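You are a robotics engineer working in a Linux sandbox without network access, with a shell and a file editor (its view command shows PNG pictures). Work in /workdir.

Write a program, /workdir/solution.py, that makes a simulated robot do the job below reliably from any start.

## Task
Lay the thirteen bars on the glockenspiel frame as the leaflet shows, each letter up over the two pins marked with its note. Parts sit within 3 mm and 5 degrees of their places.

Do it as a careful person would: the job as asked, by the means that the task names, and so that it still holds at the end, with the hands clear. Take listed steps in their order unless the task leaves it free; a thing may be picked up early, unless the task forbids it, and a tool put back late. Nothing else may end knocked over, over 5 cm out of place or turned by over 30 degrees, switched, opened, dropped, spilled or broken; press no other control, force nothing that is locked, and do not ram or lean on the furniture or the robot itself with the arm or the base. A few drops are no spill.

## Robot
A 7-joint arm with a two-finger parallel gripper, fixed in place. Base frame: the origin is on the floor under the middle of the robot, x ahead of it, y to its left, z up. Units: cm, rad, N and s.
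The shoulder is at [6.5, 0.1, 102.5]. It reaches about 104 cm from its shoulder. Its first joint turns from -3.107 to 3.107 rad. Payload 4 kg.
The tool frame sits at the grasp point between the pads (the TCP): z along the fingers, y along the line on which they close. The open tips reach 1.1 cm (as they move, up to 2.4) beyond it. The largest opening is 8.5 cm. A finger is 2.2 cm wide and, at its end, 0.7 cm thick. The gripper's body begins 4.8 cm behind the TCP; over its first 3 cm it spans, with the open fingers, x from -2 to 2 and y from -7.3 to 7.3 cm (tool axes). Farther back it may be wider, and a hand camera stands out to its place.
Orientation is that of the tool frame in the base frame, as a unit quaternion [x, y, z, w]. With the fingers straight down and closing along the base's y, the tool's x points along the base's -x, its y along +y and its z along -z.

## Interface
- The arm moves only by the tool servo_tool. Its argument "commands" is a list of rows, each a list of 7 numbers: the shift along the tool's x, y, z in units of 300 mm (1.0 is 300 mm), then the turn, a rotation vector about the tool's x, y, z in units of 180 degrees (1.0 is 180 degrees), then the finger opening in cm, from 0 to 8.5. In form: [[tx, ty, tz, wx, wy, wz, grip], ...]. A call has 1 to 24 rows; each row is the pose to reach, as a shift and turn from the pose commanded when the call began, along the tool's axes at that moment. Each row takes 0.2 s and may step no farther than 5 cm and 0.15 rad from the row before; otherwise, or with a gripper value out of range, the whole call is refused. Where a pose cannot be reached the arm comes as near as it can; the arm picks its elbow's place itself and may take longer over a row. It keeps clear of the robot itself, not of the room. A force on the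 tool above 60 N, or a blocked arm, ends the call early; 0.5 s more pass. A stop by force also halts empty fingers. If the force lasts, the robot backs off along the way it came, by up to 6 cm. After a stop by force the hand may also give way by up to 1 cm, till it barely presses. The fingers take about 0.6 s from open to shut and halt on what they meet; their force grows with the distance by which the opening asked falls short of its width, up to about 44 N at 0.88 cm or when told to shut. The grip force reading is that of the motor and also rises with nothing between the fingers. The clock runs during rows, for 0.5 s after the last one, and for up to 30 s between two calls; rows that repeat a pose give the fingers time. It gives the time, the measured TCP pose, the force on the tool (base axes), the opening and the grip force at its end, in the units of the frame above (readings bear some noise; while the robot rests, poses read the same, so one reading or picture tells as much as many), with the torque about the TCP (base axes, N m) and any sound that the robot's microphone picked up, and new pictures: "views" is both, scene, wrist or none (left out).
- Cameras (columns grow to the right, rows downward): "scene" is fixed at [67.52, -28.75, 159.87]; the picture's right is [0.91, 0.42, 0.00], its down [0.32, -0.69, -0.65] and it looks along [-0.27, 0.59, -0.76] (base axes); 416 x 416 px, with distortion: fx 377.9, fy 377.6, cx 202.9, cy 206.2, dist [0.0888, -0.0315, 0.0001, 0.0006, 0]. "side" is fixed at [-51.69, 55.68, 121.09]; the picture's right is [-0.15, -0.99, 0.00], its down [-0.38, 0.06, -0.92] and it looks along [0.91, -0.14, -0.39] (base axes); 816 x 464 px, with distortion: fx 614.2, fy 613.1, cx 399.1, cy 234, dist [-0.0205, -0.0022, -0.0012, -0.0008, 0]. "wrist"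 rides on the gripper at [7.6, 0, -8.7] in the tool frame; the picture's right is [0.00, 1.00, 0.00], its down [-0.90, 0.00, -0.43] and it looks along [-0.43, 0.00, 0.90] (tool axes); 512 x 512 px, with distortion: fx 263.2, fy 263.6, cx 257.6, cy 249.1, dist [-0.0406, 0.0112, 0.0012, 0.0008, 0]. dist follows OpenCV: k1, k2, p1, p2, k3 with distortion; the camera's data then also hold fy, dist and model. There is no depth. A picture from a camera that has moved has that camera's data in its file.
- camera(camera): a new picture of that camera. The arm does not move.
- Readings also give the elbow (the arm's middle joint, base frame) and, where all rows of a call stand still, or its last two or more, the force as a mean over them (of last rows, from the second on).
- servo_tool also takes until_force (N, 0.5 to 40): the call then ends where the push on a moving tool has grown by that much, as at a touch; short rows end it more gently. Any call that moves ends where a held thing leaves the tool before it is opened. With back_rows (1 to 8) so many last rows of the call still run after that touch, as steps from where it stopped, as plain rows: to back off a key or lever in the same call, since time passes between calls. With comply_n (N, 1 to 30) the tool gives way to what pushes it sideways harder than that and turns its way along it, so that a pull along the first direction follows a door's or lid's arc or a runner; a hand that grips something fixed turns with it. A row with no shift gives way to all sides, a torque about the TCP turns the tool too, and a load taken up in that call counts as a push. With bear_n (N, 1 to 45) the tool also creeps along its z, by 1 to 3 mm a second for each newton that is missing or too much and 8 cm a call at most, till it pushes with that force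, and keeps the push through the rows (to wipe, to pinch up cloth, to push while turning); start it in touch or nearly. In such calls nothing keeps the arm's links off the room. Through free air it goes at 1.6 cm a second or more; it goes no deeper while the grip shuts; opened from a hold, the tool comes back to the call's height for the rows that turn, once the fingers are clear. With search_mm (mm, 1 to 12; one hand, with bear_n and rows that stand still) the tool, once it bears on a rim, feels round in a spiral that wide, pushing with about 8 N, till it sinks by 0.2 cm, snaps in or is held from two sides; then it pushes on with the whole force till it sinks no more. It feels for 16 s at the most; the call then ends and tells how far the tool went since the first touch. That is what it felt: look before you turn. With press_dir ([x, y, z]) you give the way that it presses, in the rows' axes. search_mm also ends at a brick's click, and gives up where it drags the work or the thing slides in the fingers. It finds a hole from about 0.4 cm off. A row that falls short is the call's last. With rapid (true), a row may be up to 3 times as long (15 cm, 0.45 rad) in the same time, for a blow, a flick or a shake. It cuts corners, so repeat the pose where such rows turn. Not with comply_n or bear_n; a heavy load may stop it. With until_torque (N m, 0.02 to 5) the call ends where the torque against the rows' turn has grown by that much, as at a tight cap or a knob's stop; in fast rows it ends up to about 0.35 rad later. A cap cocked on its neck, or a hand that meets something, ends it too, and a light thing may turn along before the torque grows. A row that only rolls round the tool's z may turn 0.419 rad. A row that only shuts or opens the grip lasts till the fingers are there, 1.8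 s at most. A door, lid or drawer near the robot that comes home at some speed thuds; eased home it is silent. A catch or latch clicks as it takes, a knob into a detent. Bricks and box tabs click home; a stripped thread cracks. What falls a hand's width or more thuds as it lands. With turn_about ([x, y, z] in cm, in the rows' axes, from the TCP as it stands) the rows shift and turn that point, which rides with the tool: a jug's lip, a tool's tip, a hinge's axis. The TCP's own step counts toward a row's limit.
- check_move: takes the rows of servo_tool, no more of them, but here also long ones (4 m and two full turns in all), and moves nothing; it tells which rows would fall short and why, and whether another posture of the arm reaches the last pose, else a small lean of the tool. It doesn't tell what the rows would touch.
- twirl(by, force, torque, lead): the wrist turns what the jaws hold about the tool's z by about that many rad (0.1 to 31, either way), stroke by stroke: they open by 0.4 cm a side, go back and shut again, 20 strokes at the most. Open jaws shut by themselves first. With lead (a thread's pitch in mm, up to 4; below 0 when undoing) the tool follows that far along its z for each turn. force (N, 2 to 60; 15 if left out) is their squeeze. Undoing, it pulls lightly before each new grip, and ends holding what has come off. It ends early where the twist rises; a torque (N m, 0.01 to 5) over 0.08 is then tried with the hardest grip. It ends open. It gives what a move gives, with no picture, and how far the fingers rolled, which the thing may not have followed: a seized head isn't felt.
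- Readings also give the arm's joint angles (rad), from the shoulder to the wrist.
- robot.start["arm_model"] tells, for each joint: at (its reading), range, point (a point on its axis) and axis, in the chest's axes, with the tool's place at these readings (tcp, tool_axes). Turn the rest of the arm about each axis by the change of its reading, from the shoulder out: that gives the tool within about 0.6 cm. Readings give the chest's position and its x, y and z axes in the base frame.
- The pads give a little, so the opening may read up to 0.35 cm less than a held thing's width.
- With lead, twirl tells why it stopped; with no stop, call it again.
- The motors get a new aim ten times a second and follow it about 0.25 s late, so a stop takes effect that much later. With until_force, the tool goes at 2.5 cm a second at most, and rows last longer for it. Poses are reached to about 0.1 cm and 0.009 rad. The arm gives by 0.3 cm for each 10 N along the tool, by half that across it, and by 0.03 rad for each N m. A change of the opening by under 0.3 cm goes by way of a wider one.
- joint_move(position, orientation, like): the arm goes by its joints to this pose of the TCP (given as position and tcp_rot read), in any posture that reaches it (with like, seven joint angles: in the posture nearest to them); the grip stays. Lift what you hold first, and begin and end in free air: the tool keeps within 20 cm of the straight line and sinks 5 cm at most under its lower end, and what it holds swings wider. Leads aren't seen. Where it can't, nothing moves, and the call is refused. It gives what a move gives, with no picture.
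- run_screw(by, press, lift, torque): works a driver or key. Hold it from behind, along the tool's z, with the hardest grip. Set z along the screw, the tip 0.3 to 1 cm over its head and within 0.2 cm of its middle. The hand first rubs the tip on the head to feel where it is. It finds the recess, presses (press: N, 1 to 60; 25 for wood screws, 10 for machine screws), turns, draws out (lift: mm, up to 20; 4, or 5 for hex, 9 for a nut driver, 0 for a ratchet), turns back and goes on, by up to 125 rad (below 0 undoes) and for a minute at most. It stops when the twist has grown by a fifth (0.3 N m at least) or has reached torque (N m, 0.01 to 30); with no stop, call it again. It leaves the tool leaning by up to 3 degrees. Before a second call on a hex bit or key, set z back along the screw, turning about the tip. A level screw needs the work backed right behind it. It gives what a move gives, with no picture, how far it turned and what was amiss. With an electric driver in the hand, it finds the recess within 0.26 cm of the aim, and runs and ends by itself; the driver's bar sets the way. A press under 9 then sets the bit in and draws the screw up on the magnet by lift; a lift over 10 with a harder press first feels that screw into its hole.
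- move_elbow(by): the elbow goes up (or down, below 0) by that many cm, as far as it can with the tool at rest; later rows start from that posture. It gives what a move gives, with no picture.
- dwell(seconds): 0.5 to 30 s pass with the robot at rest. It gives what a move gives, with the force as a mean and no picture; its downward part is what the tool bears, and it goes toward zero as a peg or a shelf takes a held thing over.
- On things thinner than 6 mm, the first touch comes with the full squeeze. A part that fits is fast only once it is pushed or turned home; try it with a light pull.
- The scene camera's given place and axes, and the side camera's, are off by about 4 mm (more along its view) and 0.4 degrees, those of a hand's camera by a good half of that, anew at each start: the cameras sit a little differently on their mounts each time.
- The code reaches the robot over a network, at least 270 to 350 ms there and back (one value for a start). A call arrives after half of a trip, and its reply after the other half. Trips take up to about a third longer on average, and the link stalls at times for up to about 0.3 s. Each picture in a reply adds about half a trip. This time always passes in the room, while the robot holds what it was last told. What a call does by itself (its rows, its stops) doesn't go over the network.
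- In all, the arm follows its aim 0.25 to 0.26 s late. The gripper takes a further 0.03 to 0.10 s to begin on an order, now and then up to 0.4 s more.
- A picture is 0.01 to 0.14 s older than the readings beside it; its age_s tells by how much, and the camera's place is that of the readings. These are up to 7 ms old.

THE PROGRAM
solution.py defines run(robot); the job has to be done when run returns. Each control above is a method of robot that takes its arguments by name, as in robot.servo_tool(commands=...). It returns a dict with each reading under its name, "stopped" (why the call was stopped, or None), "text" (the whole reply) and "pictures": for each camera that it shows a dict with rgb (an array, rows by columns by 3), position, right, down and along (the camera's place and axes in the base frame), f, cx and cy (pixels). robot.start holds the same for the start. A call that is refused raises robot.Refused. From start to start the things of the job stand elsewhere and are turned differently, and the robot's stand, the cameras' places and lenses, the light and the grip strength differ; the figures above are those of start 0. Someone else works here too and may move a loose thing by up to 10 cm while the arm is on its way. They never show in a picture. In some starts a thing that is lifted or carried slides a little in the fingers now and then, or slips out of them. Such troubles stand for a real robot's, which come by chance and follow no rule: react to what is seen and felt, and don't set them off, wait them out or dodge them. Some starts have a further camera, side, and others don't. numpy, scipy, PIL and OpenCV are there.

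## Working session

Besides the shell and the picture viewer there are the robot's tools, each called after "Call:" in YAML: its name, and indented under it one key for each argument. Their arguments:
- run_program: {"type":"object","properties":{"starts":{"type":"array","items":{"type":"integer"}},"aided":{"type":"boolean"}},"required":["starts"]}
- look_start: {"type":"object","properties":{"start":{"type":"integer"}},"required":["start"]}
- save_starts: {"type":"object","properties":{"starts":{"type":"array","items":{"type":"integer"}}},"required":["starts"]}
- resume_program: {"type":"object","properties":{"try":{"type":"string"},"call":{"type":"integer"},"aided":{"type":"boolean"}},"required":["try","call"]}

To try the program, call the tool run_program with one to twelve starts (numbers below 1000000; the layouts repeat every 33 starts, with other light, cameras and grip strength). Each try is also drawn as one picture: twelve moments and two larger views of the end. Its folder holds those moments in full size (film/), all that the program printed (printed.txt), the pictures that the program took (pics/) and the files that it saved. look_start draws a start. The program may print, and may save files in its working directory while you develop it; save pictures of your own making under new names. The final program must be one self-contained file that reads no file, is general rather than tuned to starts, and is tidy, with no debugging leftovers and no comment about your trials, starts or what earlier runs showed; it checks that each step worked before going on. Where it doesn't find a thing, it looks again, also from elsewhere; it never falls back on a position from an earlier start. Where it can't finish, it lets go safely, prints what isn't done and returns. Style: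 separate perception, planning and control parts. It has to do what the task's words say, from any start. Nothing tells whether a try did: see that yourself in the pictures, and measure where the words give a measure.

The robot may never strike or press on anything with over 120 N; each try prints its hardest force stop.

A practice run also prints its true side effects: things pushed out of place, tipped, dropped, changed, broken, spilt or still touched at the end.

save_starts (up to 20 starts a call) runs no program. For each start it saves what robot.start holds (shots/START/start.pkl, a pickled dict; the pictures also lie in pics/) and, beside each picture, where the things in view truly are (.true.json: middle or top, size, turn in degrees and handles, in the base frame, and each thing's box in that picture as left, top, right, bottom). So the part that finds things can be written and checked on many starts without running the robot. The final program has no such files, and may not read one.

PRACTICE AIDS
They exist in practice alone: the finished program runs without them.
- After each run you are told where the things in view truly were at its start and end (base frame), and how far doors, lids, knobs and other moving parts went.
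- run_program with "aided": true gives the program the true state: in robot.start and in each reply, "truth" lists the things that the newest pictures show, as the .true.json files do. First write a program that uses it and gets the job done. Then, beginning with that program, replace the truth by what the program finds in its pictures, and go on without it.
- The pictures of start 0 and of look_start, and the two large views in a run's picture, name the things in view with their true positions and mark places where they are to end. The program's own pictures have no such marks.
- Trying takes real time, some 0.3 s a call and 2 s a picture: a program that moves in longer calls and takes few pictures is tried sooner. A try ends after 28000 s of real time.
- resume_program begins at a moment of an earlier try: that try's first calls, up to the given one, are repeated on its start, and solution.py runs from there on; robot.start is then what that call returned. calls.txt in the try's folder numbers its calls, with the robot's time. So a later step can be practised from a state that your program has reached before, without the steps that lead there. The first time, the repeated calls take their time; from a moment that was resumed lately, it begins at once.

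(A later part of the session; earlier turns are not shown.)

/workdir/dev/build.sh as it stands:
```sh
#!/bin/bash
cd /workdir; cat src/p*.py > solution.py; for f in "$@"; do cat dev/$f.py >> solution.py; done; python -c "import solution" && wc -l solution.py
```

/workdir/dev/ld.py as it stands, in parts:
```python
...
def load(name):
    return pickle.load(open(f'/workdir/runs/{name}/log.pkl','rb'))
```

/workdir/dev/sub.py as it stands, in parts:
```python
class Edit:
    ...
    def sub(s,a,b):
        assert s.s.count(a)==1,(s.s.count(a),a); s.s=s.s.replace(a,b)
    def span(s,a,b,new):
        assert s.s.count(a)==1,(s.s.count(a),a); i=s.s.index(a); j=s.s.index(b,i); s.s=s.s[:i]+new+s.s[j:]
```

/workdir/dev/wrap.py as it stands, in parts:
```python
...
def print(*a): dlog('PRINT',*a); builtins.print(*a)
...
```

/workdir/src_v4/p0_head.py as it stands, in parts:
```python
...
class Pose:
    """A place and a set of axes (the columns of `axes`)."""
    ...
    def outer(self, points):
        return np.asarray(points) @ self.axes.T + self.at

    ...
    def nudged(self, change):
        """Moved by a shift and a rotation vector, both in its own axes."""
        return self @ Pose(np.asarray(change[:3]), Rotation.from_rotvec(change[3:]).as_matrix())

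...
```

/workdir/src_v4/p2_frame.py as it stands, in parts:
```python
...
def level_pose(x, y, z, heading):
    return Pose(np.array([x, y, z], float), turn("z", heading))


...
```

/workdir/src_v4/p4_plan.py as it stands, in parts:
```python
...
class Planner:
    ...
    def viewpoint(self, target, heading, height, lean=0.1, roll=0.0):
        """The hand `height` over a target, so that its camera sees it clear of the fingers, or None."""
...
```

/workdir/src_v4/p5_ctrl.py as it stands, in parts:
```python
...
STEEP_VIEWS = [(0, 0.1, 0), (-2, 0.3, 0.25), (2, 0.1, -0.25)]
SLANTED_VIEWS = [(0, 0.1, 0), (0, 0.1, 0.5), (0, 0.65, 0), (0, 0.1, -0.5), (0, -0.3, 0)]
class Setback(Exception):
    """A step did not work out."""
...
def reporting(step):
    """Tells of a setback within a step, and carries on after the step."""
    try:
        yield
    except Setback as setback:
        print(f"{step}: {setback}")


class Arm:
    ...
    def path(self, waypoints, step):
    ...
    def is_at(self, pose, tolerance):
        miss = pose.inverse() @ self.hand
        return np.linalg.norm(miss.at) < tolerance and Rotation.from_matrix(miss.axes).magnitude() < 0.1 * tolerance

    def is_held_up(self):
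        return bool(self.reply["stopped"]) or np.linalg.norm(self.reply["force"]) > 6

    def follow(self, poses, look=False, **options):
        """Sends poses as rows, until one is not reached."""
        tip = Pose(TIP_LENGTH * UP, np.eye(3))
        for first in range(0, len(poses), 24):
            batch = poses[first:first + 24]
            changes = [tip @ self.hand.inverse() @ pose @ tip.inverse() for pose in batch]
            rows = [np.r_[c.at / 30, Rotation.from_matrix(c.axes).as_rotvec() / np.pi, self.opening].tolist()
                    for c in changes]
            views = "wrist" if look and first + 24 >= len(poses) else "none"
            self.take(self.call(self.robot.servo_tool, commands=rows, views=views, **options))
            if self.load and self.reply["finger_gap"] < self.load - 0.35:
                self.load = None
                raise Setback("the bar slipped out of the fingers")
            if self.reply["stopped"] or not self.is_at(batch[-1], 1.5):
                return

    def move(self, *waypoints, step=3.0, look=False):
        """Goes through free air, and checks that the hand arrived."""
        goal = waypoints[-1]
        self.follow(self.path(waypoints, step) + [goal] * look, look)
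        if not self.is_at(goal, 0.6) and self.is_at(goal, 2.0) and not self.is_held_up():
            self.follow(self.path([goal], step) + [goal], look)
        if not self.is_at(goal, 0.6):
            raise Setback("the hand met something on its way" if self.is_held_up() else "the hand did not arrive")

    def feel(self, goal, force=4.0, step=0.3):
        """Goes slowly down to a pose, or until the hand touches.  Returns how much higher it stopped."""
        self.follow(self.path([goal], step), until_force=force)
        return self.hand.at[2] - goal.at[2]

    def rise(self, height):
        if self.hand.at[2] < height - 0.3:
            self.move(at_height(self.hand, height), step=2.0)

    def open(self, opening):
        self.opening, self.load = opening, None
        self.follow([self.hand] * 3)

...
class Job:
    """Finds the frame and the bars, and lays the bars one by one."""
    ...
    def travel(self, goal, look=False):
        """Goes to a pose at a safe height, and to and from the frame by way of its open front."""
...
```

Call:
run_program:
  starts: [23,24,25,26,27]

```text
start 23: the program ran to its end; ended at 361 s after 169 calls; force stops 0; side effects: none; picture: runs/025_start23/film.png
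truly, at the start (base frame, cm): natural note bar middle [5.5, 61.5, 77.9], turned -42.0 degrees; sharp note bar middle [11.8, 56.6, 77.9], turned -41.0 degrees; natural note bar middle [61.7, 8.7, 77.9], turned -43.0 degrees; sharp note bar middle [47.8, 21.4, 77.9], turned -42.0 degrees; natural note bar middle [-0.5, 66.9, 77.9], turned -42.0 degrees; natural note bar middle [51.6, 18.6, 77.9], turned -45.0 degrees; sharp note bar middle [17.8, 51.2, 77.9], turned -39.0 degrees; natural note bar middle [8.8, 59.2, 77.9], turned -38.0 degrees; sharp note bar middle [58.3, 12.0, 77.9], turned -46.0 degrees; natural note bar middle [44.4, 24.7, 77.9], turned -45.0 degrees; sharp note bar middle [2.6, 64.3, 77.9], turned -39.0 degrees; natural note bar middle [54.9, 15.3, 77.9], turned -42.0 degrees; natural note bar middle [14.7, 53.8, 77.9], turned -42.0 degrees; bar rest middle [8.8, 59.2, 76.8], turned -40.0 degrees
truly, at the end (base frame, cm): natural note bar middle [27.5, 49.3, 78.8], turned -45.0 degrees; sharp note bar middle [36.6, 56.2, 78.8], turned -46.0 degrees; natural note bar middle [29.7, 47.5, 78.8], turned -45.0 degrees; sharp note bar middle [38.4, 53.9, 78.8], turned -46.0 degrees; natural note bar middle [31.9, 45.6, 78.8], turned -45.0 degrees; natural note bar middle [34.0, 43.6, 78.8], turned -45.0 degrees; sharp note bar middle [42.2, 49.6, 78.8], turned -45.0 degrees; natural note bar middle [36.4, 41.7, 78.8], turned -45.0 degrees; sharp note bar middle [44.1, 47.5, 78.8], turned -45.0 degrees; natural note bar middle [38.5, 40.0, 78.8], turned -45.0 degrees; sharp note bar middle [45.9, 45.1, 78.8], turned -46.0 degrees; natural note bar middle [40.7, 38.1, 78.8], turned -45.0 degrees; natural note bar middle [43.0, 36.1, 78.8], turned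 -46.0 degrees; glockenspiel frame middle [38.7, 46.1, 77.9], turned -45.0 degrees; drive pedal footswitch middle [57.2, 33.9, 80.6], slid to -0.0 (shut 0.0, open 0.2); drive gain knob middle [61.1, 40.2, 80.3], turned to 135.0 degrees (shut 0.0, open 270.0)
truly, parts that move: drive gain knob turns from 0 (shut) to 270 (open) degrees: 135 at the start, 135 to 135 on the way, 135 at the end; drive pedal footswitch slides from 0 (shut) to 2 (open) mm: -0 at the start, -0 to -0 on the way, -0 at the end; metronome switch turns from -12 (shut) to 12 (open) degrees: -12 at the start, -12 to -12 on the way, -12 at the end; tempo dial turns from 0 (shut) to 270 (open) degrees: 67.5 at the start, 67.5 to 67.5 on the way, 67.5 at the end; echo pedal footswitch slides from 0 (shut) to 2 (open) mm: -0 at the start, -0 to -0 on the way, -0 at the end
looking at a bar rest: the hand met something on its way
All thirteen bars lie on their pins.

start 24: the program ran to its end; ended at 350 s after 159 calls; force stops 0; side effects: none; picture: runs/025_start24/film.png
truly, at the start (base frame, cm): natural note bar middle [15.3, 71.9, 77.9], turned -43.0 degrees; sharp note bar middle [21.6, 66.8, 77.9], turned -42.0 degrees; natural note bar middle [76.4, 10.3, 77.9], turned -41.0 degrees; sharp note bar middle [61.9, 22.3, 77.9], turned -39.0 degrees; natural note bar middle [9.4, 77.4, 77.9], turned -43.0 degrees; natural note bar middle [65.8, 19.6, 77.9], turned -42.0 degrees; sharp note bar middle [27.5, 61.3, 77.9], turned -40.0 degrees; natural note bar middle [18.6, 69.5, 77.9], turned -39.0 degrees; sharp note bar middle [72.9, 13.4, 77.9], turned -44.0 degrees; natural note bar middle [58.4, 25.4, 77.9], turned -42.0 degrees; sharp note bar middle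 [12.5, 74.8, 77.9], turned -40.0 degrees; natural note bar middle [69.4, 16.5, 77.9], turned -39.0 degrees; natural note bar middle [24.5, 64.0, 77.9], turned -43.0 degrees; glockenspiel frame middle [53.0, 53.0, 77.9], turned -45.0 degrees; drive pedal footswitch middle [71.4, 40.9, 80.6], slid to -0.0 (shut 0.0, open 0.2); bar rest middle [67.4, 17.8, 76.8], turned -42.0 degrees
truly, at the end (base frame, cm): natural note bar middle [41.4, 56.5, 78.8], turned -45.0 degrees; sharp note bar middle [50.6, 63.5, 78.8], turned -45.0 degrees; natural note bar middle [43.7, 54.7, 78.8], turned -45.0 degrees; sharp note bar middle [52.4, 61.1, 78.8], turned -45.0 degrees; natural note bar middle [46.0, 52.9, 78.8], turned -45.0 degrees; natural note bar middle [48.1, 50.9, 78.8], turned -45.0 degrees; sharp note bar middle [56.2, 56.8, 78.8], turned -46.0 degrees; natural note bar middle [50.3, 49.0, 78.8], turned -45.0 degrees; sharp note bar middle [58.0, 54.6, 78.8], turned -45.0 degrees; natural note bar middle [52.5, 46.9, 78.8], turned -45.0 degrees; sharp note bar middle [60.1, 52.3, 78.8], turned -45.0 degrees; natural note bar middle [54.7, 45.2, 78.8], turned -45.0 degrees; natural note bar middle [56.8, 43.2, 78.8], turned -45.0 degrees; glockenspiel frame middle [52.7, 53.3, 77.9], turned -45.0 degrees; drive pedal footswitch middle [71.4, 40.9, 80.6], slid to -0.0 (shut 0.0, open 0.2); drive gain knob middle [75.2, 47.2, 80.3], turned to 135.0 degrees (shut 0.0, open 270.0)
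truly, parts that move: drive pedal footswitch slides from 0 (shut) to 2 (open) mm: -0 at the start, -0 to -0 on the way, -0 at the end; echo pedal footswitch slides from 0 (shut) to 2 (open) mm: -0 at the start, -0 to -0 on the way, -0 at the end; metronome switch turns from -12 (shut) to 12 (open) degrees: -12 at the start, -12 to -12 on the way, -12 at the end; tempo dial turns from 0 (shut) to 270 (open) degrees: 67.5 at the start, 67.5 to 67.5 on the way, 67.5 at the end; drive gain knob turns from 0 (shut) to 270 (open) degrees: 135 at the start, 135 to 135 on the way, 135 at the end
All thirteen bars lie on their pins.

start 25: the program ran to its end; ended at 355 s after 165 calls; force stops 0; side effects: none; picture: runs/025_start25/film.png
truly, at the start (base frame, cm): natural note bar middle [13.6, 59.7, 77.9], turned -43.0 degrees; sharp note bar middle [19.9, 54.7, 77.9], turned -41.0 degrees; natural note bar middle [72.0, -0.9, 77.9], turned -45.0 degrees; sharp note bar middle [58.5, 12.2, 77.9], turned -44.0 degrees; natural note bar middle [7.6, 65.1, 77.9], turned -43.0 degrees; natural note bar middle [62.2, 9.2, 77.9], turned -47.0 degrees; sharp note bar middle [25.8, 49.3, 77.9], turned -40.0 degrees; natural note bar middle [16.8, 57.3, 77.9], turned -38.0 degrees; sharp note bar middle [68.8, 2.5, 77.9], turned -48.0 degrees; natural note bar middle [55.2, 15.6, 77.9], turned -47.0 degrees; sharp note bar middle [10.7, 62.5, 77.9], turned -40.0 degrees; natural note bar middle [65.5, 5.9, 77.9], turned -44.0 degrees; natural note bar middle [22.8, 51.9, 77.9], turned -43.0 degrees; bar rest middle [16.8, 57.3, 76.8], turned -40.0 degrees
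truly, at the end (base frame, cm): natural note bar middle [38.0, 45.9, 78.8], turned -45.0 degrees; sharp note bar middle [47.1, 52.8, 78.8], turned -45.0 degrees; natural note bar middle [40.2, 44.1, 78.8], turned -45.0 degrees; sharp note bar middle [49.0, 50.4, 78.8], turned -45.0 degrees; natural note bar middle [42.4, 42.1, 78.8], turned -45.0 degrees; natural note bar middle [44.8, 40.1, 78.8], turned -45.0 degrees; sharp note bar middle [52.7, 46.2, 78.8], turned -45.0 degrees; natural note bar middle [46.9, 38.4, 78.8], turned -45.0 degrees; sharp note bar middle [54.5, 43.9, 78.8], turned -45.0 degrees; natural note bar middle [49.0, 36.4, 78.8], turned -45.0 degrees; sharp note bar middle [56.5, 41.7, 78.8], turned -46.0 degrees; natural note bar middle [51.3, 34.6, 78.8], turned -45.0 degrees; natural note bar middle [53.5, 32.5, 78.8], turned -45.0 degrees; glockenspiel frame middle [49.2, 42.7, 77.9], turned -45.0 degrees; drive pedal footswitch middle [67.8, 30.3, 80.6], slid to -0.0 (shut 0.0, open 0.2); drive gain knob middle [71.7, 36.6, 80.3], turned to 135.0 degrees (shut 0.0, open 270.0)
truly, parts that move: drive pedal footswitch slides from 0 (shut) to 2 (open) mm: -0 at the start, -0 to -0 on the way, -0 at the end; drive gain knob turns from 0 (shut) to 270 (open) degrees: 135 at the start, 135 to 135 on the way, 135 at the end; echo pedal footswitch slides from 0 (shut) to 2 (open) mm: -0 at the start, -0 to -0 on the way, -0 at the end; metronome switch turns from -12 (shut) to 12 (open) degrees: -12 at the start, -12 to -12 on the way, -12 at the end; tempo dial turns from 0 (shut) to 270 (open) degrees: 67.5 at the start, 67.5 to 67.5 on the way, 67.5 at the end
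All thirteen bars lie on their pins.

start 26: the program ran to its end; ended at 357 s after 166 calls; force stops 0; side effects: none; picture: runs/025_start26/film.png
truly, at the start (base frame, cm): natural note bar middle [11.5, 72.1, 77.9], turned -51.0 degrees; sharp note bar middle [17.0, 66.3, 77.9], turned -50.0 degrees; natural note bar middle [65.3, 12.3, 77.9], turned -54.0 degrees; sharp note bar middle [53.9, 27.3, 77.9], turned -52.0 degrees; natural note bar middle [6.4, 78.4, 77.9], turned -51.0 degrees; natural note bar middle [57.1, 23.8, 77.9], turned -55.0 degrees; sharp note bar middle [22.1, 60.0, 77.9], turned -48.0 degrees; natural note bar middle [14.3, 69.3, 77.9], turned -47.0 degrees; sharp note bar middle [62.6, 16.1, 77.9], turned -57.0 degrees; natural note bar middle [51.1, 31.1, 77.9], turned -55.0 degrees; sharp note bar middle [9.1, 75.4, 77.9], turned -48.0 degrees; natural note bar middle [59.8, 20.0, 77.9], turned -52.0 degrees; natural note bar middle [19.4, 63.0, 77.9], turned -51.0 degrees; glockenspiel frame middle [46.0, 53.0, 77.9], turned -45.0 degrees
truly, at the end (base frame, cm): natural note bar middle [34.5, 56.4, 78.8], turned -45.0 degrees; sharp note bar middle [43.5, 63.4, 78.8], turned -45.0 degrees; natural note bar middle [36.7, 54.6, 78.8], turned -45.0 degrees; sharp note bar middle [45.4, 61.1, 78.8], turned -46.0 degrees; natural note bar middle [38.9, 52.7, 78.8], turned -45.0 degrees; natural note bar middle [41.0, 50.7, 78.8], turned -45.0 degrees; sharp note bar middle [49.1, 56.8, 78.8], turned -45.0 degrees; natural note bar middle [43.4, 48.9, 78.8], turned -45.0 degrees; sharp note bar middle [51.0, 54.6, 78.8], turned -45.0 degrees; natural note bar middle [45.6, 47.1, 78.8], turned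 -45.0 degrees; sharp note bar middle [52.9, 52.2, 78.8], turned -46.0 degrees; natural note bar middle [47.8, 45.2, 78.8], turned -45.0 degrees; natural note bar middle [50.1, 43.1, 78.8], turned -45.0 degrees; glockenspiel frame middle [45.7, 53.3, 77.9], turned -45.0 degrees; drive pedal footswitch middle [64.3, 40.9, 80.6], slid to -0.0 (shut 0.0, open 0.2); drive gain knob middle [68.2, 47.2, 80.3], turned to 135.0 degrees (shut 0.0, open 270.0)
truly, parts that move: drive pedal footswitch slides from 0 (shut) to 2 (open) mm: -0 at the start, -0 to -0 on the way, -0 at the end; drive gain knob turns from 0 (shut) to 270 (open) degrees: 135 at the start, 135 to 135 on the way, 135 at the end; echo pedal footswitch slides from 0 (shut) to 2 (open) mm: -0 at the start, -0 to -0 on the way, -0 at the end; metronome switch turns from -12 (shut) to 12 (open) degrees: -12 at the start, -12 to -12 on the way, -12 at the end; tempo dial turns from 0 (shut) to 270 (open) degrees: 67.5 at the start, 67.5 to 67.5 on the way, 67.5 at the end
All thirteen bars lie on their pins.

start 27: the program ran to its end; ended at 382 s after 169 calls; force stops 0; side effects: none; picture: runs/025_start27/film.png
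truly, at the start (base frame, cm): natural note bar middle [19.9, 64.7, 77.9], turned -61.0 degrees; sharp note bar middle [24.3, 57.9, 77.9], turned -59.0 degrees; natural note bar middle [79.3, -0.4, 77.9], turned -55.0 degrees; sharp note bar middle [68.4, 14.9, 77.9], turned -54.0 degrees; natural note bar middle [16.0, 71.7, 77.9], turned -61.0 degrees; natural note bar middle [71.5, 11.4, 77.9], turned -57.0 degrees; sharp note bar middle [28.3, 50.9, 77.9], turned -58.0 degrees; natural note bar middle [22.2, 61.4, 77.9], turned -56.0 degrees; sharp note bar middle [76.7, 3.6, 77.9], turned -58.0 degrees; natural note bar middle [65.7, 18.8, 77.9], turned -57.0 degrees; sharp note bar middle [18.1, 68.3, 77.9], turned -58.0 degrees; natural note bar middle [74.1, 7.5, 77.9], turned -54.0 degrees; natural note bar middle [26.2, 54.3, 77.9], turned -61.0 degrees; glockenspiel frame middle [56.6, 42.4, 77.9], turned -45.0 degrees; drive pedal footswitch middle [74.9, 30.3, 80.6], slid to -0.0 (shut 0.0, open 0.2); drive pedal middle [77.4, 32.9, 77.8], turned -45.0 degrees
truly, at the end (base frame, cm): natural note bar middle [45.0, 45.9, 78.8], turned -45.0 degrees; sharp note bar middle [54.1, 52.9, 78.8], turned -45.0 degrees; natural note bar middle [47.3, 44.1, 78.8], turned -45.0 degrees; sharp note bar middle [56.1, 50.6, 78.8], turned -45.0 degrees; natural note bar middle [49.5, 42.2, 78.8], turned -45.0 degrees; natural note bar middle [51.7, 40.3, 78.8], turned -45.0 degrees; sharp note bar middle [59.8, 46.3, 78.8], turned -45.0 degrees; natural note bar middle [53.9, 38.3, 78.8], turned -46.0 degrees; sharp note bar middle [61.7, 43.9, 78.8], turned -46.0 degrees; natural note bar middle [56.2, 36.4, 78.8], turned -46.0 degrees; sharp note bar middle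 [63.5, 41.6, 78.8], turned -45.0 degrees; natural note bar middle [58.2, 34.6, 78.8], turned -45.0 degrees; natural note bar middle [60.5, 32.6, 78.8], turned -45.0 degrees; glockenspiel frame middle [56.3, 42.7, 77.9], turned -45.0 degrees; drive pedal footswitch middle [74.9, 30.3, 80.6], slid to -0.0 (shut 0.0, open 0.2); drive gain knob middle [78.8, 36.6, 80.3], turned to 135.0 degrees (shut 0.0, open 270.0)
truly, parts that move: drive pedal footswitch slides from 0 (shut) to 2 (open) mm: -0 at the start, -0 to -0 on the way, -0 at the end; drive gain knob turns from 0 (shut) to 270 (open) degrees: 135 at the start, 135 to 135 on the way, 135 at the end; echo pedal footswitch slides from 0 (shut) to 2 (open) mm: -0 at the start, -0 to -0 on the way, -0 at the end; metronome switch turns from -12 (shut) to 12 (open) degrees: -12 at the start, -12 to -12 on the way, -12 at the end; tempo dial turns from 0 (shut) to 270 (open) degrees: 67.5 at the start, 67.5 to 67.5 on the way, 67.5 at the end
All thirteen bars lie on their pins.
```

```bash
cd /workdir; head -24 runs/025_start23/calls.txt | cut -c1-250; ls runs/025_start23/pics | head -40; cat runs/025_start23/printed.txt
```

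```text
1 9.9 s servo_tool
2 13.1 s servo_tool
3 16.1 s servo_tool
4 19.0 s servo_tool
5 22.0 s servo_tool
6 26.0 s servo_tool
7 28.1 s servo_tool
8 29.2 s servo_tool
9 34.5 s servo_tool
10 36.3 s servo_tool
11 38.4 s servo_tool
12 46.2 s servo_tool
13 48.4 s servo_tool
14 53.8 s servo_tool
15 56.4 s servo_tool
16 58.8 s servo_tool
17 70.0 s servo_tool
18 71.5 s servo_tool
19 73.7 s servo_tool
20 75.4 s servo_tool
21 76.8 s servo_tool
22 80.4 s servo_tool
23 81.9 s servo_tool
24 83.3 s servo_tool
000_scene.json
000_scene.png
000_side.json
000_side.png
000_wrist.json
000_wrist.png
001_wrist.json
001_wrist.png
003_wrist.json
003_wrist.png
004_wrist.json
004_wrist.png
006_wrist.json
006_wrist.png
007_wrist.json
007_wrist.png
009_wrist.json
009_wrist.png
010_wrist.json
010_wrist.png
012_wrist.json
012_wrist.png
013_wrist.json
013_wrist.png
015_wrist.json
015_wrist.png
016_wrist.json
016_wrist.png
017_wrist.json
017_wrist.png
019_wrist.json
019_wrist.png
020_wrist.json
020_wrist.png
022_wrist.json
022_wrist.png
023_wrist.json
023_wrist.png
024_wrist.json
024_wrist.png
looking at a bar rest: the hand met something on its way
All thirteen bars lie on their pins.
```

View /workdir/runs/025_start23/film.png

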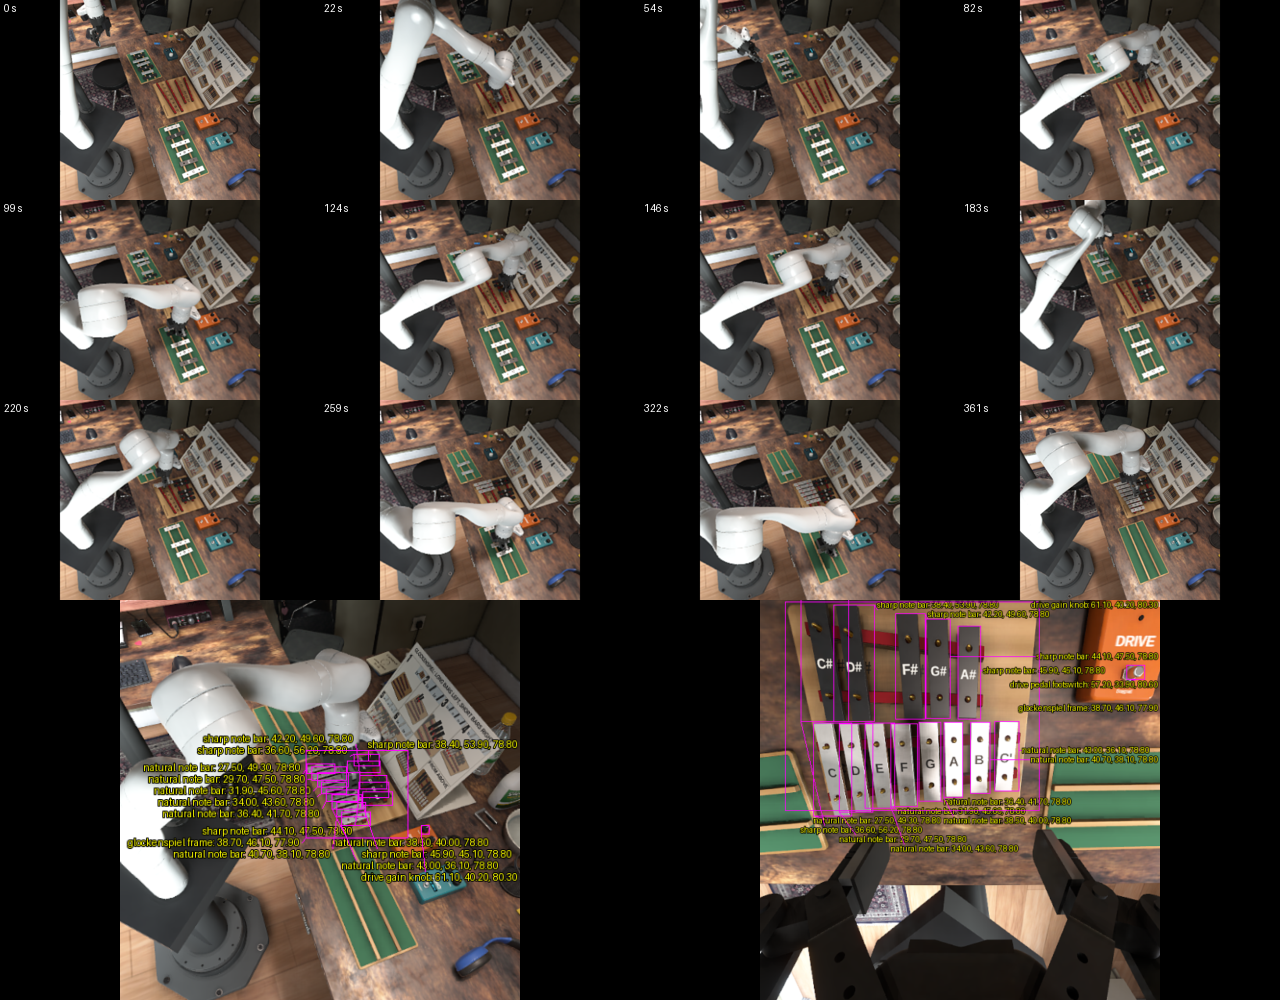

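```bash
cd /workdir; cp solution.py dev/final_v4.py; cat > solution.py <<'EOF'
def run(robot):
    print(robot.start["text"][:900])
EOF
```

```text
(no output)
```

Call:
resume_program:
  try: "025_start23"
  call: 7

```text
start 23: the program ran to its end; ended at 28 s after 0 calls; force stops 0; side effects: none; picture: runs/026_start23/film.png
truly, at the start (base frame, cm): natural note bar middle [5.5, 61.5, 77.9], turned -42.0 degrees; sharp note bar middle [11.8, 56.6, 77.9], turned -41.0 degrees; natural note bar middle [61.7, 8.7, 77.9], turned -43.0 degrees; sharp note bar middle [47.8, 21.4, 77.9], turned -42.0 degrees; natural note bar middle [-0.5, 66.9, 77.9], turned -42.0 degrees; natural note bar middle [51.6, 18.6, 77.9], turned -45.0 degrees; sharp note bar middle [17.8, 51.2, 77.9], turned -39.0 degrees; natural note bar middle [8.8, 59.2, 77.9], turned -38.0 degrees; sharp note bar middle [58.3, 12.0, 77.9], turned -46.0 degrees; natural note bar middle [44.4, 24.7, 77.9], turned -45.0 degrees; sharp note bar middle [2.6, 64.3, 77.9], turned -39.0 degrees; natural note bar middle [54.9, 15.3, 77.9], turned -42.0 degrees; natural note bar middle [14.7, 53.8, 77.9], turned -42.0 degrees; bar rest middle [8.8, 59.2, 76.8], turned -40.0 degrees
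truly, at the end (base frame, cm): natural note bar middle [5.5, 61.5, 77.9], turned -42.0 degrees; sharp note bar middle [11.8, 56.6, 77.9], turned -41.0 degrees; natural note bar middle [61.7, 8.7, 77.9], turned -43.0 degrees; sharp note bar middle [47.8, 21.4, 77.9], turned -42.0 degrees; natural note bar middle [-0.5, 66.9, 77.9], turned -42.0 degrees; natural note bar middle [51.6, 18.6, 77.9], turned -45.0 degrees; sharp note bar middle [17.8, 51.2, 77.9], turned -39.0 degrees; natural note bar middle [8.8, 59.2, 77.9], turned -38.0 degrees; sharp note bar middle [58.3, 12.0, 77.9], turned -46.0 degrees; natural note bar middle [44.4, 24.7, 77.9], turned -45.0 degrees; sharp note bar middle [2.6, 64.3, 77.9], turned -39.0 degrees; natural note bar middle [54.9, 15.3, 77.9], turned -42.0 degrees; natural note bar middle [14.7, 53.8, 77.9], turned -42.0 degrees; bar rest middle [8.8, 59.2, 76.8], turned -40.0 degrees; tempo dial middle [22.6, 73.9, 79.5], turned to 67.5 degrees (shut 0.0, open 270.0); metronome switch middle [18.1, 76.8, 79.2], turned to -12.0 degrees (shut -12.0, open 12.0)
truly, parts that move: drive gain knob turns from 0 (shut) to 270 (open) degrees: 135 at the start, 135 to 135 on the way, 135 at the end; metronome switch turns from -12 (shut) to 12 (open) degrees: -12 at the start, -12 to -12 on the way, -12 at the end; tempo dial turns from 0 (shut) to 270 (open) degrees: 67.5 at the start, 67.5 to 67.5 on the way, 67.5 at the end
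clock: 28.1
position: [4.15, 51.34, 90.55]
tcp_rot: [0.9, 0.391, 0.09, -0.168]
force: [-0.5, 0.0, -0.1]
wrist_torque: [0.02, 0.0, 0.01]
finger_gap: 8.52
gripper_force: 0.0
joint angles: [1.681, 0.417, 0.058, 1.916, 0.07, 0.429, -0.871]
elbow: [4.86, 16.88, 140.81]
joints allow a turn about the tool's z of: [0.0, -4.887]
chest position: [0.01, 0.01, 102.48]
chest axes: [[1.0, 0.0, 0.0], [0.0, 1.0, 0.0], [0.0, 0.0, 1.0]]
```

Call:
resume_program:
  try: "025_start23"
  call: 8

```text
start 23: the program ran to its end; ended at 29 s after 0 calls; force stops 0; side effects: none; picture: runs/027_start23/film.png
truly, at the start (base frame, cm): natural note bar middle [5.5, 61.5, 77.9], turned -42.0 degrees; sharp note bar middle [11.8, 56.6, 77.9], turned -41.0 degrees; natural note bar middle [61.7, 8.7, 77.9], turned -43.0 degrees; sharp note bar middle [47.8, 21.4, 77.9], turned -42.0 degrees; natural note bar middle [-0.5, 66.9, 77.9], turned -42.0 degrees; natural note bar middle [51.6, 18.6, 77.9], turned -45.0 degrees; sharp note bar middle [17.8, 51.2, 77.9], turned -39.0 degrees; natural note bar middle [8.8, 59.2, 77.9], turned -38.0 degrees; sharp note bar middle [58.3, 12.0, 77.9], turned -46.0 degrees; natural note bar middle [44.4, 24.7, 77.9], turned -45.0 degrees; sharp note bar middle [2.6, 64.3, 77.9], turned -39.0 degrees; natural note bar middle [54.9, 15.3, 77.9], turned -42.0 degrees; natural note bar middle [14.7, 53.8, 77.9], turned -42.0 degrees; bar rest middle [8.8, 59.2, 76.8], turned -40.0 degrees
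truly, at the end (base frame, cm): natural note bar middle [5.5, 61.5, 77.9], turned -42.0 degrees; sharp note bar middle [11.8, 56.6, 77.9], turned -41.0 degrees; natural note bar middle [61.7, 8.7, 77.9], turned -43.0 degrees; sharp note bar middle [47.8, 21.4, 77.9], turned -42.0 degrees; natural note bar middle [-0.5, 66.9, 77.9], turned -42.0 degrees; natural note bar middle [51.6, 18.6, 77.9], turned -45.0 degrees; sharp note bar middle [17.8, 51.2, 77.9], turned -39.0 degrees; natural note bar middle [8.8, 59.2, 77.9], turned -38.0 degrees; sharp note bar middle [58.3, 12.0, 77.9], turned -46.0 degrees; natural note bar middle [44.4, 24.7, 77.9], turned -45.0 degrees; sharp note bar middle [2.6, 64.3, 77.9], turned -39.0 degrees; natural note bar middle [54.9, 15.3, 77.9], turned -42.0 degrees; natural note bar middle [14.7, 53.8, 77.9], turned -42.0 degrees; bar rest middle [8.8, 59.2, 76.8], turned -40.0 degrees; tempo dial middle [22.6, 73.9, 79.5], turned to 67.5 degrees (shut 0.0, open 270.0); metronome switch middle [18.1, 76.8, 79.2], turned to -12.0 degrees (shut -12.0, open 12.0)
truly, parts that move: tempo dial turns from 0 (shut) to 270 (open) degrees: 67.5 at the start, 67.5 to 67.5 on the way, 67.5 at the end; metronome switch turns from -12 (shut) to 12 (open) degrees: -12 at the start, -12 to -12 on the way, -12 at the end
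clock: 29.2
position: [4.15, 51.36, 90.55]
tcp_rot: [0.9, 0.391, 0.09, -0.168]
force: [-0.5, 0.2, -0.2]
wrist_torque: [0.02, 0.0, 0.01]
finger_gap: 8.52
gripper_force: 0.0
joint angles: [1.681, 0.417, 0.058, 1.915, 0.07, 0.431, -0.871]
elbow: [4.86, 16.98, 140.81]
joints allow a turn about the tool's z of: [0.0, -4.887]
chest position: [0.01, 0.01, 102.48]
chest axes: [[1.0, 0.0, 0.0], [0.0, 1.0, 0.0], [0.0, 0.0, 1.0]]
stops so far: 1
stopped in row 1: the arm was blocked (arm near the robot's body); the commanded pose is now the measured one
```

```bash
cd /workdir; cp dev/final_v4.py solution.py; cd runs/025_start23/pics; python - <<'EOF'
import json,glob
for f in sorted(glob.glob('0[01]*wrist.json')):
    j=json.load(open(f)); print(f,j['position'],j['along'])
EOF
```

```text
000_wrist.json [-14.18, 45.52, 110.29] [0.4302, 0.0004, -0.9028]
001_wrist.json [38.83, 46.11, 103.32] [-0.2396, -0.2415, -0.9404]
003_wrist.json [35.13, 50.31, 99.52] [0.0391, -0.3369, -0.9407]
004_wrist.json [32.79, 40.07, 101.12] [0.0424, 0.0417, -0.9982]
006_wrist.json [43.13, 42.48, 99.36] [-0.3391, 0.0342, -0.9401]
007_wrist.json [44.54, 41.63, 98.83] [-0.4608, -0.0227, -0.8872]
009_wrist.json [9.33, 58.96, 99.94] [-0.2375, -0.2371, -0.942]
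010_wrist.json [8.95, 53.21, 100.91] [-0.2643, 0.0477, -0.9633]
012_wrist.json [8.95, 53.24, 100.91] [-0.2644, 0.0469, -0.9633]
013_wrist.json [53.43, 16.78, 99.97] [-0.239, -0.2401, -0.9409]
015_wrist.json [53.1, 11.05, 100.75] [-0.2683, 0.0481, -0.9621]
016_wrist.json [51.05, 19.15, 99.78] [-0.0825, -0.3973, -0.914]
017_wrist.json [9.25, 59.16, 99.6] [-0.2356, -0.2414, -0.9413]
019_wrist.json [17.31, 51.27, 98.85] [-0.5501, 0.0643, -0.8327]
```

```bash
cd /workdir; cat dev/final_v4.py > solution.py; cat >> solution.py <<'EOF'


def run(robot):
    for k in range(6):
        for s in (-1, 1):
            row = [0.0] * 6 + [8.5]; row[k] = s * (0.05 if k < 3 else 0.03)
            print(k, s, robot.check_move(commands=[row])["text"][:170].replace("\n", " "))
    job = Job(robot); job.frame = level_pose(38.9, 46.0, 78.6, -np.pi / 4)
    plane = Pose(np.array([8.8, 59.2, 78.2]), job.frame.axes)
    goal = job.planner.viewpoint(plane.outer([2, 0, 0]), job.ahead, 10, 0.1, -0.25)
    for _ in range(2):
        with reporting("go"):
            job.travel(goal)
        print(job.arm.reply["stopped"], job.arm.reply["joint angles"], job.arm.reply["position"])
EOF
```

```text
(no output)
```

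Call:
resume_program:
  try: "025_start23"
  call: 7

```text
start 23: the program ran to its end; ended at 35 s after 14 calls; force stops 0; side effects: none; picture: runs/028_start23/film.png
truly, at the start (base frame, cm): natural note bar middle [5.5, 61.5, 77.9], turned -42.0 degrees; sharp note bar middle [11.8, 56.6, 77.9], turned -41.0 degrees; natural note bar middle [61.7, 8.7, 77.9], turned -43.0 degrees; sharp note bar middle [47.8, 21.4, 77.9], turned -42.0 degrees; natural note bar middle [-0.5, 66.9, 77.9], turned -42.0 degrees; natural note bar middle [51.6, 18.6, 77.9], turned -45.0 degrees; sharp note bar middle [17.8, 51.2, 77.9], turned -39.0 degrees; natural note bar middle [8.8, 59.2, 77.9], turned -38.0 degrees; sharp note bar middle [58.3, 12.0, 77.9], turned -46.0 degrees; natural note bar middle [44.4, 24.7, 77.9], turned -45.0 degrees; sharp note bar middle [2.6, 64.3, 77.9], turned -39.0 degrees; natural note bar middle [54.9, 15.3, 77.9], turned -42.0 degrees; natural note bar middle [14.7, 53.8, 77.9], turned -42.0 degrees; bar rest middle [8.8, 59.2, 76.8], turned -40.0 degrees
truly, at the end (base frame, cm): natural note bar middle [5.5, 61.5, 77.9], turned -42.0 degrees; sharp note bar middle [11.8, 56.6, 77.9], turned -41.0 degrees; natural note bar middle [61.7, 8.7, 77.9], turned -43.0 degrees; sharp note bar middle [47.8, 21.4, 77.9], turned -42.0 degrees; natural note bar middle [-0.5, 66.9, 77.9], turned -42.0 degrees; natural note bar middle [51.6, 18.6, 77.9], turned -45.0 degrees; sharp note bar middle [17.8, 51.2, 77.9], turned -39.0 degrees; natural note bar middle [8.8, 59.2, 77.9], turned -38.0 degrees; sharp note bar middle [58.3, 12.0, 77.9], turned -46.0 degrees; natural note bar middle [44.4, 24.7, 77.9],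 turned -45.0 degrees; sharp note bar middle [2.6, 64.3, 77.9], turned -39.0 degrees; natural note bar middle [54.9, 15.3, 77.9], turned -42.0 degrees; natural note bar middle [14.7, 53.8, 77.9], turned -42.0 degrees; bar rest middle [8.8, 59.2, 76.8], turned -40.0 degrees; metronome switch middle [18.1, 76.8, 79.2], turned to -12.0 degrees (shut -12.0, open 12.0); tempo dial middle [22.6, 73.9, 79.5], turned to 67.5 degrees (shut 0.0, open 270.0)
truly, parts that move: tempo dial turns from 0 (shut) to 270 (open) degrees: 67.5 at the start, 67.5 to 67.5 on the way, 67.5 at the end; metronome switch turns from -12 (shut) to 12 (open) degrees: -12 at the start, -12 to -12 on the way, -12 at the end
0 -1 every row is in reach
0 1 every row is in reach
1 -1 every row is in reach
1 1 every row is in reach
2 -1 every row is in reach
2 1 every row is in reach
3 -1 every row is in reach
3 1 every row is in reach
4 -1 every row is in reach
4 1 every row is in reach
5 -1 every row is in reach
5 1 every row is in reach
None [1.763, 0.812, 0.08, 1.119, 0.168, 1.351, -0.979] [3.95, 56.15, 90.47]
None [1.775, 0.819, 0.086, 1.107, 0.175, 1.368, -0.988] [3.76, 55.99, 90.53]
```

```bash
cd /workdir; cp solution.py /tmp/probe.py; cp dev/final_v4.py solution.py; grep -l -i "blocked" runs/*/log.txt | head; grep -h -i "blocked" runs/*/log.txt | head; python -c "
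import json
for c in ('scene','side'): print(json.load(open('runs/025_start23/pics/000_%s.json'%c))['position'])"
```

```text
[55.02, -16.07, 165.63]
[-91.1, 52.9, 130.22]
```

View /workdir/runs/025_start23/pics/000_side.png

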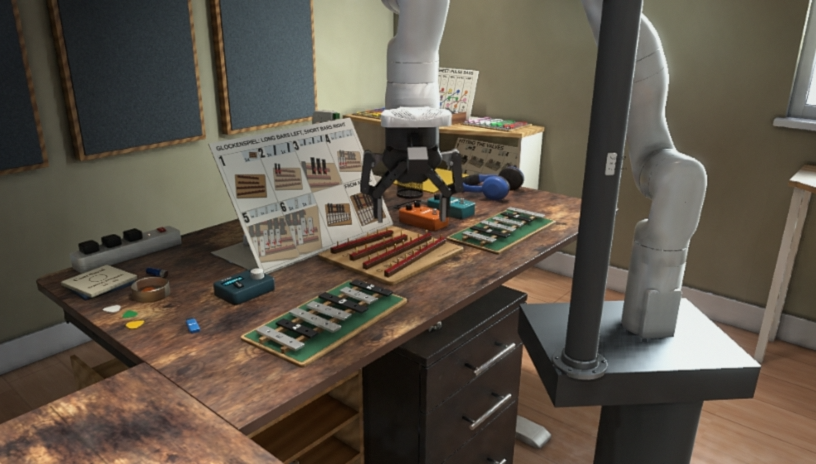

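```bash
cd /workdir; cat dev/final_v4.py > solution.py; cat >> solution.py <<'EOF'


def run(robot):
    job = Job(robot); job.frame = level_pose(38.9, 46.0, 78.6, -np.pi / 4); g = np.random.default_rng(0); n = 0
    for trial in range(14):
        plane = Pose(np.array([8.8, 59.2, 78.2]), job.frame.axes).nudged([-1.2 * trial + g.normal(), g.normal(), 0, 0, 0, 0])
        for x, lean, roll in STEEP_VIEWS[2:] + SLANTED_VIEWS + STEEP_VIEWS[:2]:
            goal = job.planner.viewpoint(plane.outer([x, 0, 0]), job.ahead, 10, lean, roll)
            if goal is None: continue
            n += 1
            for k in range(3):
                try:
                    job.travel(goal)
                    if k: print("   went on at", k)
                    break
                except Setback as e:
                    print(trial, (x, lean, roll), k, str(job.arm.reply["stopped"])[:70], job.arm.reply["joint angles"], job.arm.reply["elbow"], round(float(np.linalg.norm(job.arm.reply["force"])), 1))
    print(n, "moves")
EOF
```

```text
(no output)
```

Call:
resume_program:
  try: "025_start23"
  call: 8

```text
start 23: the program ran to its end; ended at 232 s after 104 calls; force stops 0; side effects: none; picture: runs/029_start23/film.png
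truly, at the start (base frame, cm): natural note bar middle [5.5, 61.5, 77.9], turned -42.0 degrees; sharp note bar middle [11.8, 56.6, 77.9], turned -41.0 degrees; natural note bar middle [61.7, 8.7, 77.9], turned -43.0 degrees; sharp note bar middle [47.8, 21.4, 77.9], turned -42.0 degrees; natural note bar middle [-0.5, 66.9, 77.9], turned -42.0 degrees; natural note bar middle [51.6, 18.6, 77.9], turned -45.0 degrees; sharp note bar middle [17.8, 51.2, 77.9], turned -39.0 degrees; natural note bar middle [8.8, 59.2, 77.9], turned -38.0 degrees; sharp note bar middle [58.3, 12.0, 77.9], turned -46.0 degrees; natural note bar middle [44.4, 24.7, 77.9], turned -45.0 degrees; sharp note bar middle [2.6, 64.3, 77.9], turned -39.0 degrees; natural note bar middle [54.9, 15.3, 77.9], turned -42.0 degrees; natural note bar middle [14.7, 53.8, 77.9], turned -42.0 degrees; bar rest middle [8.8, 59.2, 76.8], turned -40.0 degrees
truly, at the end (base frame, cm): natural note bar middle [5.5, 61.5, 77.9], turned -42.0 degrees; sharp note bar middle [11.8, 56.6, 77.9], turned -41.0 degrees; natural note bar middle [61.7, 8.7, 77.9], turned -43.0 degrees; sharp note bar middle [47.8, 21.4, 77.9], turned -42.0 degrees; natural note bar middle [-0.5, 66.9, 77.9], turned -42.0 degrees; natural note bar middle [51.6, 18.6, 77.9], turned -45.0 degrees; sharp note bar middle [17.8, 51.2, 77.9], turned -39.0 degrees; natural note bar middle [8.8, 59.2, 77.9], turned -38.0 degrees; sharp note bar middle [58.3, 12.0, 77.9], turned -46.0 degrees; natural note bar middle [44.4, 24.7, 77.9], turned -45.0 degrees; sharp note bar middle [2.6, 64.3, 77.9], turned -39.0 degrees; natural note bar middle [54.9, 15.3, 77.9], turned -42.0 degrees; natural note bar middle [14.7, 53.8, 77.9], turned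 -42.0 degrees; bar rest middle [8.8, 59.2, 76.8], turned -40.0 degrees; memory stick middle [7.8, 83.5, 76.4], turned 115.0 degrees; metronome switch middle [18.1, 76.8, 79.2], turned to -12.0 degrees (shut -12.0, open 12.0)
truly, parts that move: tempo dial turns from 0 (shut) to 270 (open) degrees: 67.5 at the start, 67.5 to 67.5 on the way, 67.5 at the end; metronome switch turns from -12 (shut) to 12 (open) degrees: -12 at the start, -12 to -12 on the way, -12 at the end
12 (0, 0.65, 0) 0 stopped in row 6: the arm was blocked (arm near the robot's body); the [1.728, 0.648, -0.337, 1.599, 0.85, 0.737, -1.77] [2.53, 24.91, 136.2] 1.2
   went on at 1
103 moves
```

```bash
cd /workdir; cp solution.py /tmp/probe.py; cp dev/final_v4.py solution.py
```

```text
(no output)
```

```bash
cd /workdir; cat > /tmp/e7.py <<'EOF'
exec(open('/workdir/dev/sub.py').read())
with Edit('src/p5_ctrl.py') as e:
    e.span('    def is_held_up(self):','    def follow(self, poses','''    def has_met_something(self):
        """Whether the last move ended in a touch.  A halt to keep clear of the robot's own body is none."""
        stop = self.reply["stopped"]
        return bool(stop and "near the robot" not in stop) or np.linalg.norm(self.reply["force"]) > 6

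''')
    e.span('    def move(self, *waypoints','    def feel(self','''    def move(self, *waypoints, step=3.0, look=False):
        """Goes through free air, on again if it halts without a touch, and checks that the hand arrived."""
        goal = waypoints[-1]
        for _ in range(2):
            poses = self.path(waypoints, step)
            self.follow(poses + [goal] * look, look)
            if self.is_at(goal, 0.6):
                return
            if self.has_met_something():
                raise Setback("the hand met something on its way")
            near = [index for index, pose in enumerate(poses) if self.is_at(pose, step + 1)]
            if not near:
                break
            waypoints = poses[near[-1]:] + [goal]
        raise Setback("the hand did not arrive")

''')
EOF
python /tmp/e7.py; dev/build.sh wrap; grep -n is_held_up src/*
```

```text
wrote /workdir/src/p5_ctrl.py
1527 solution.py
```

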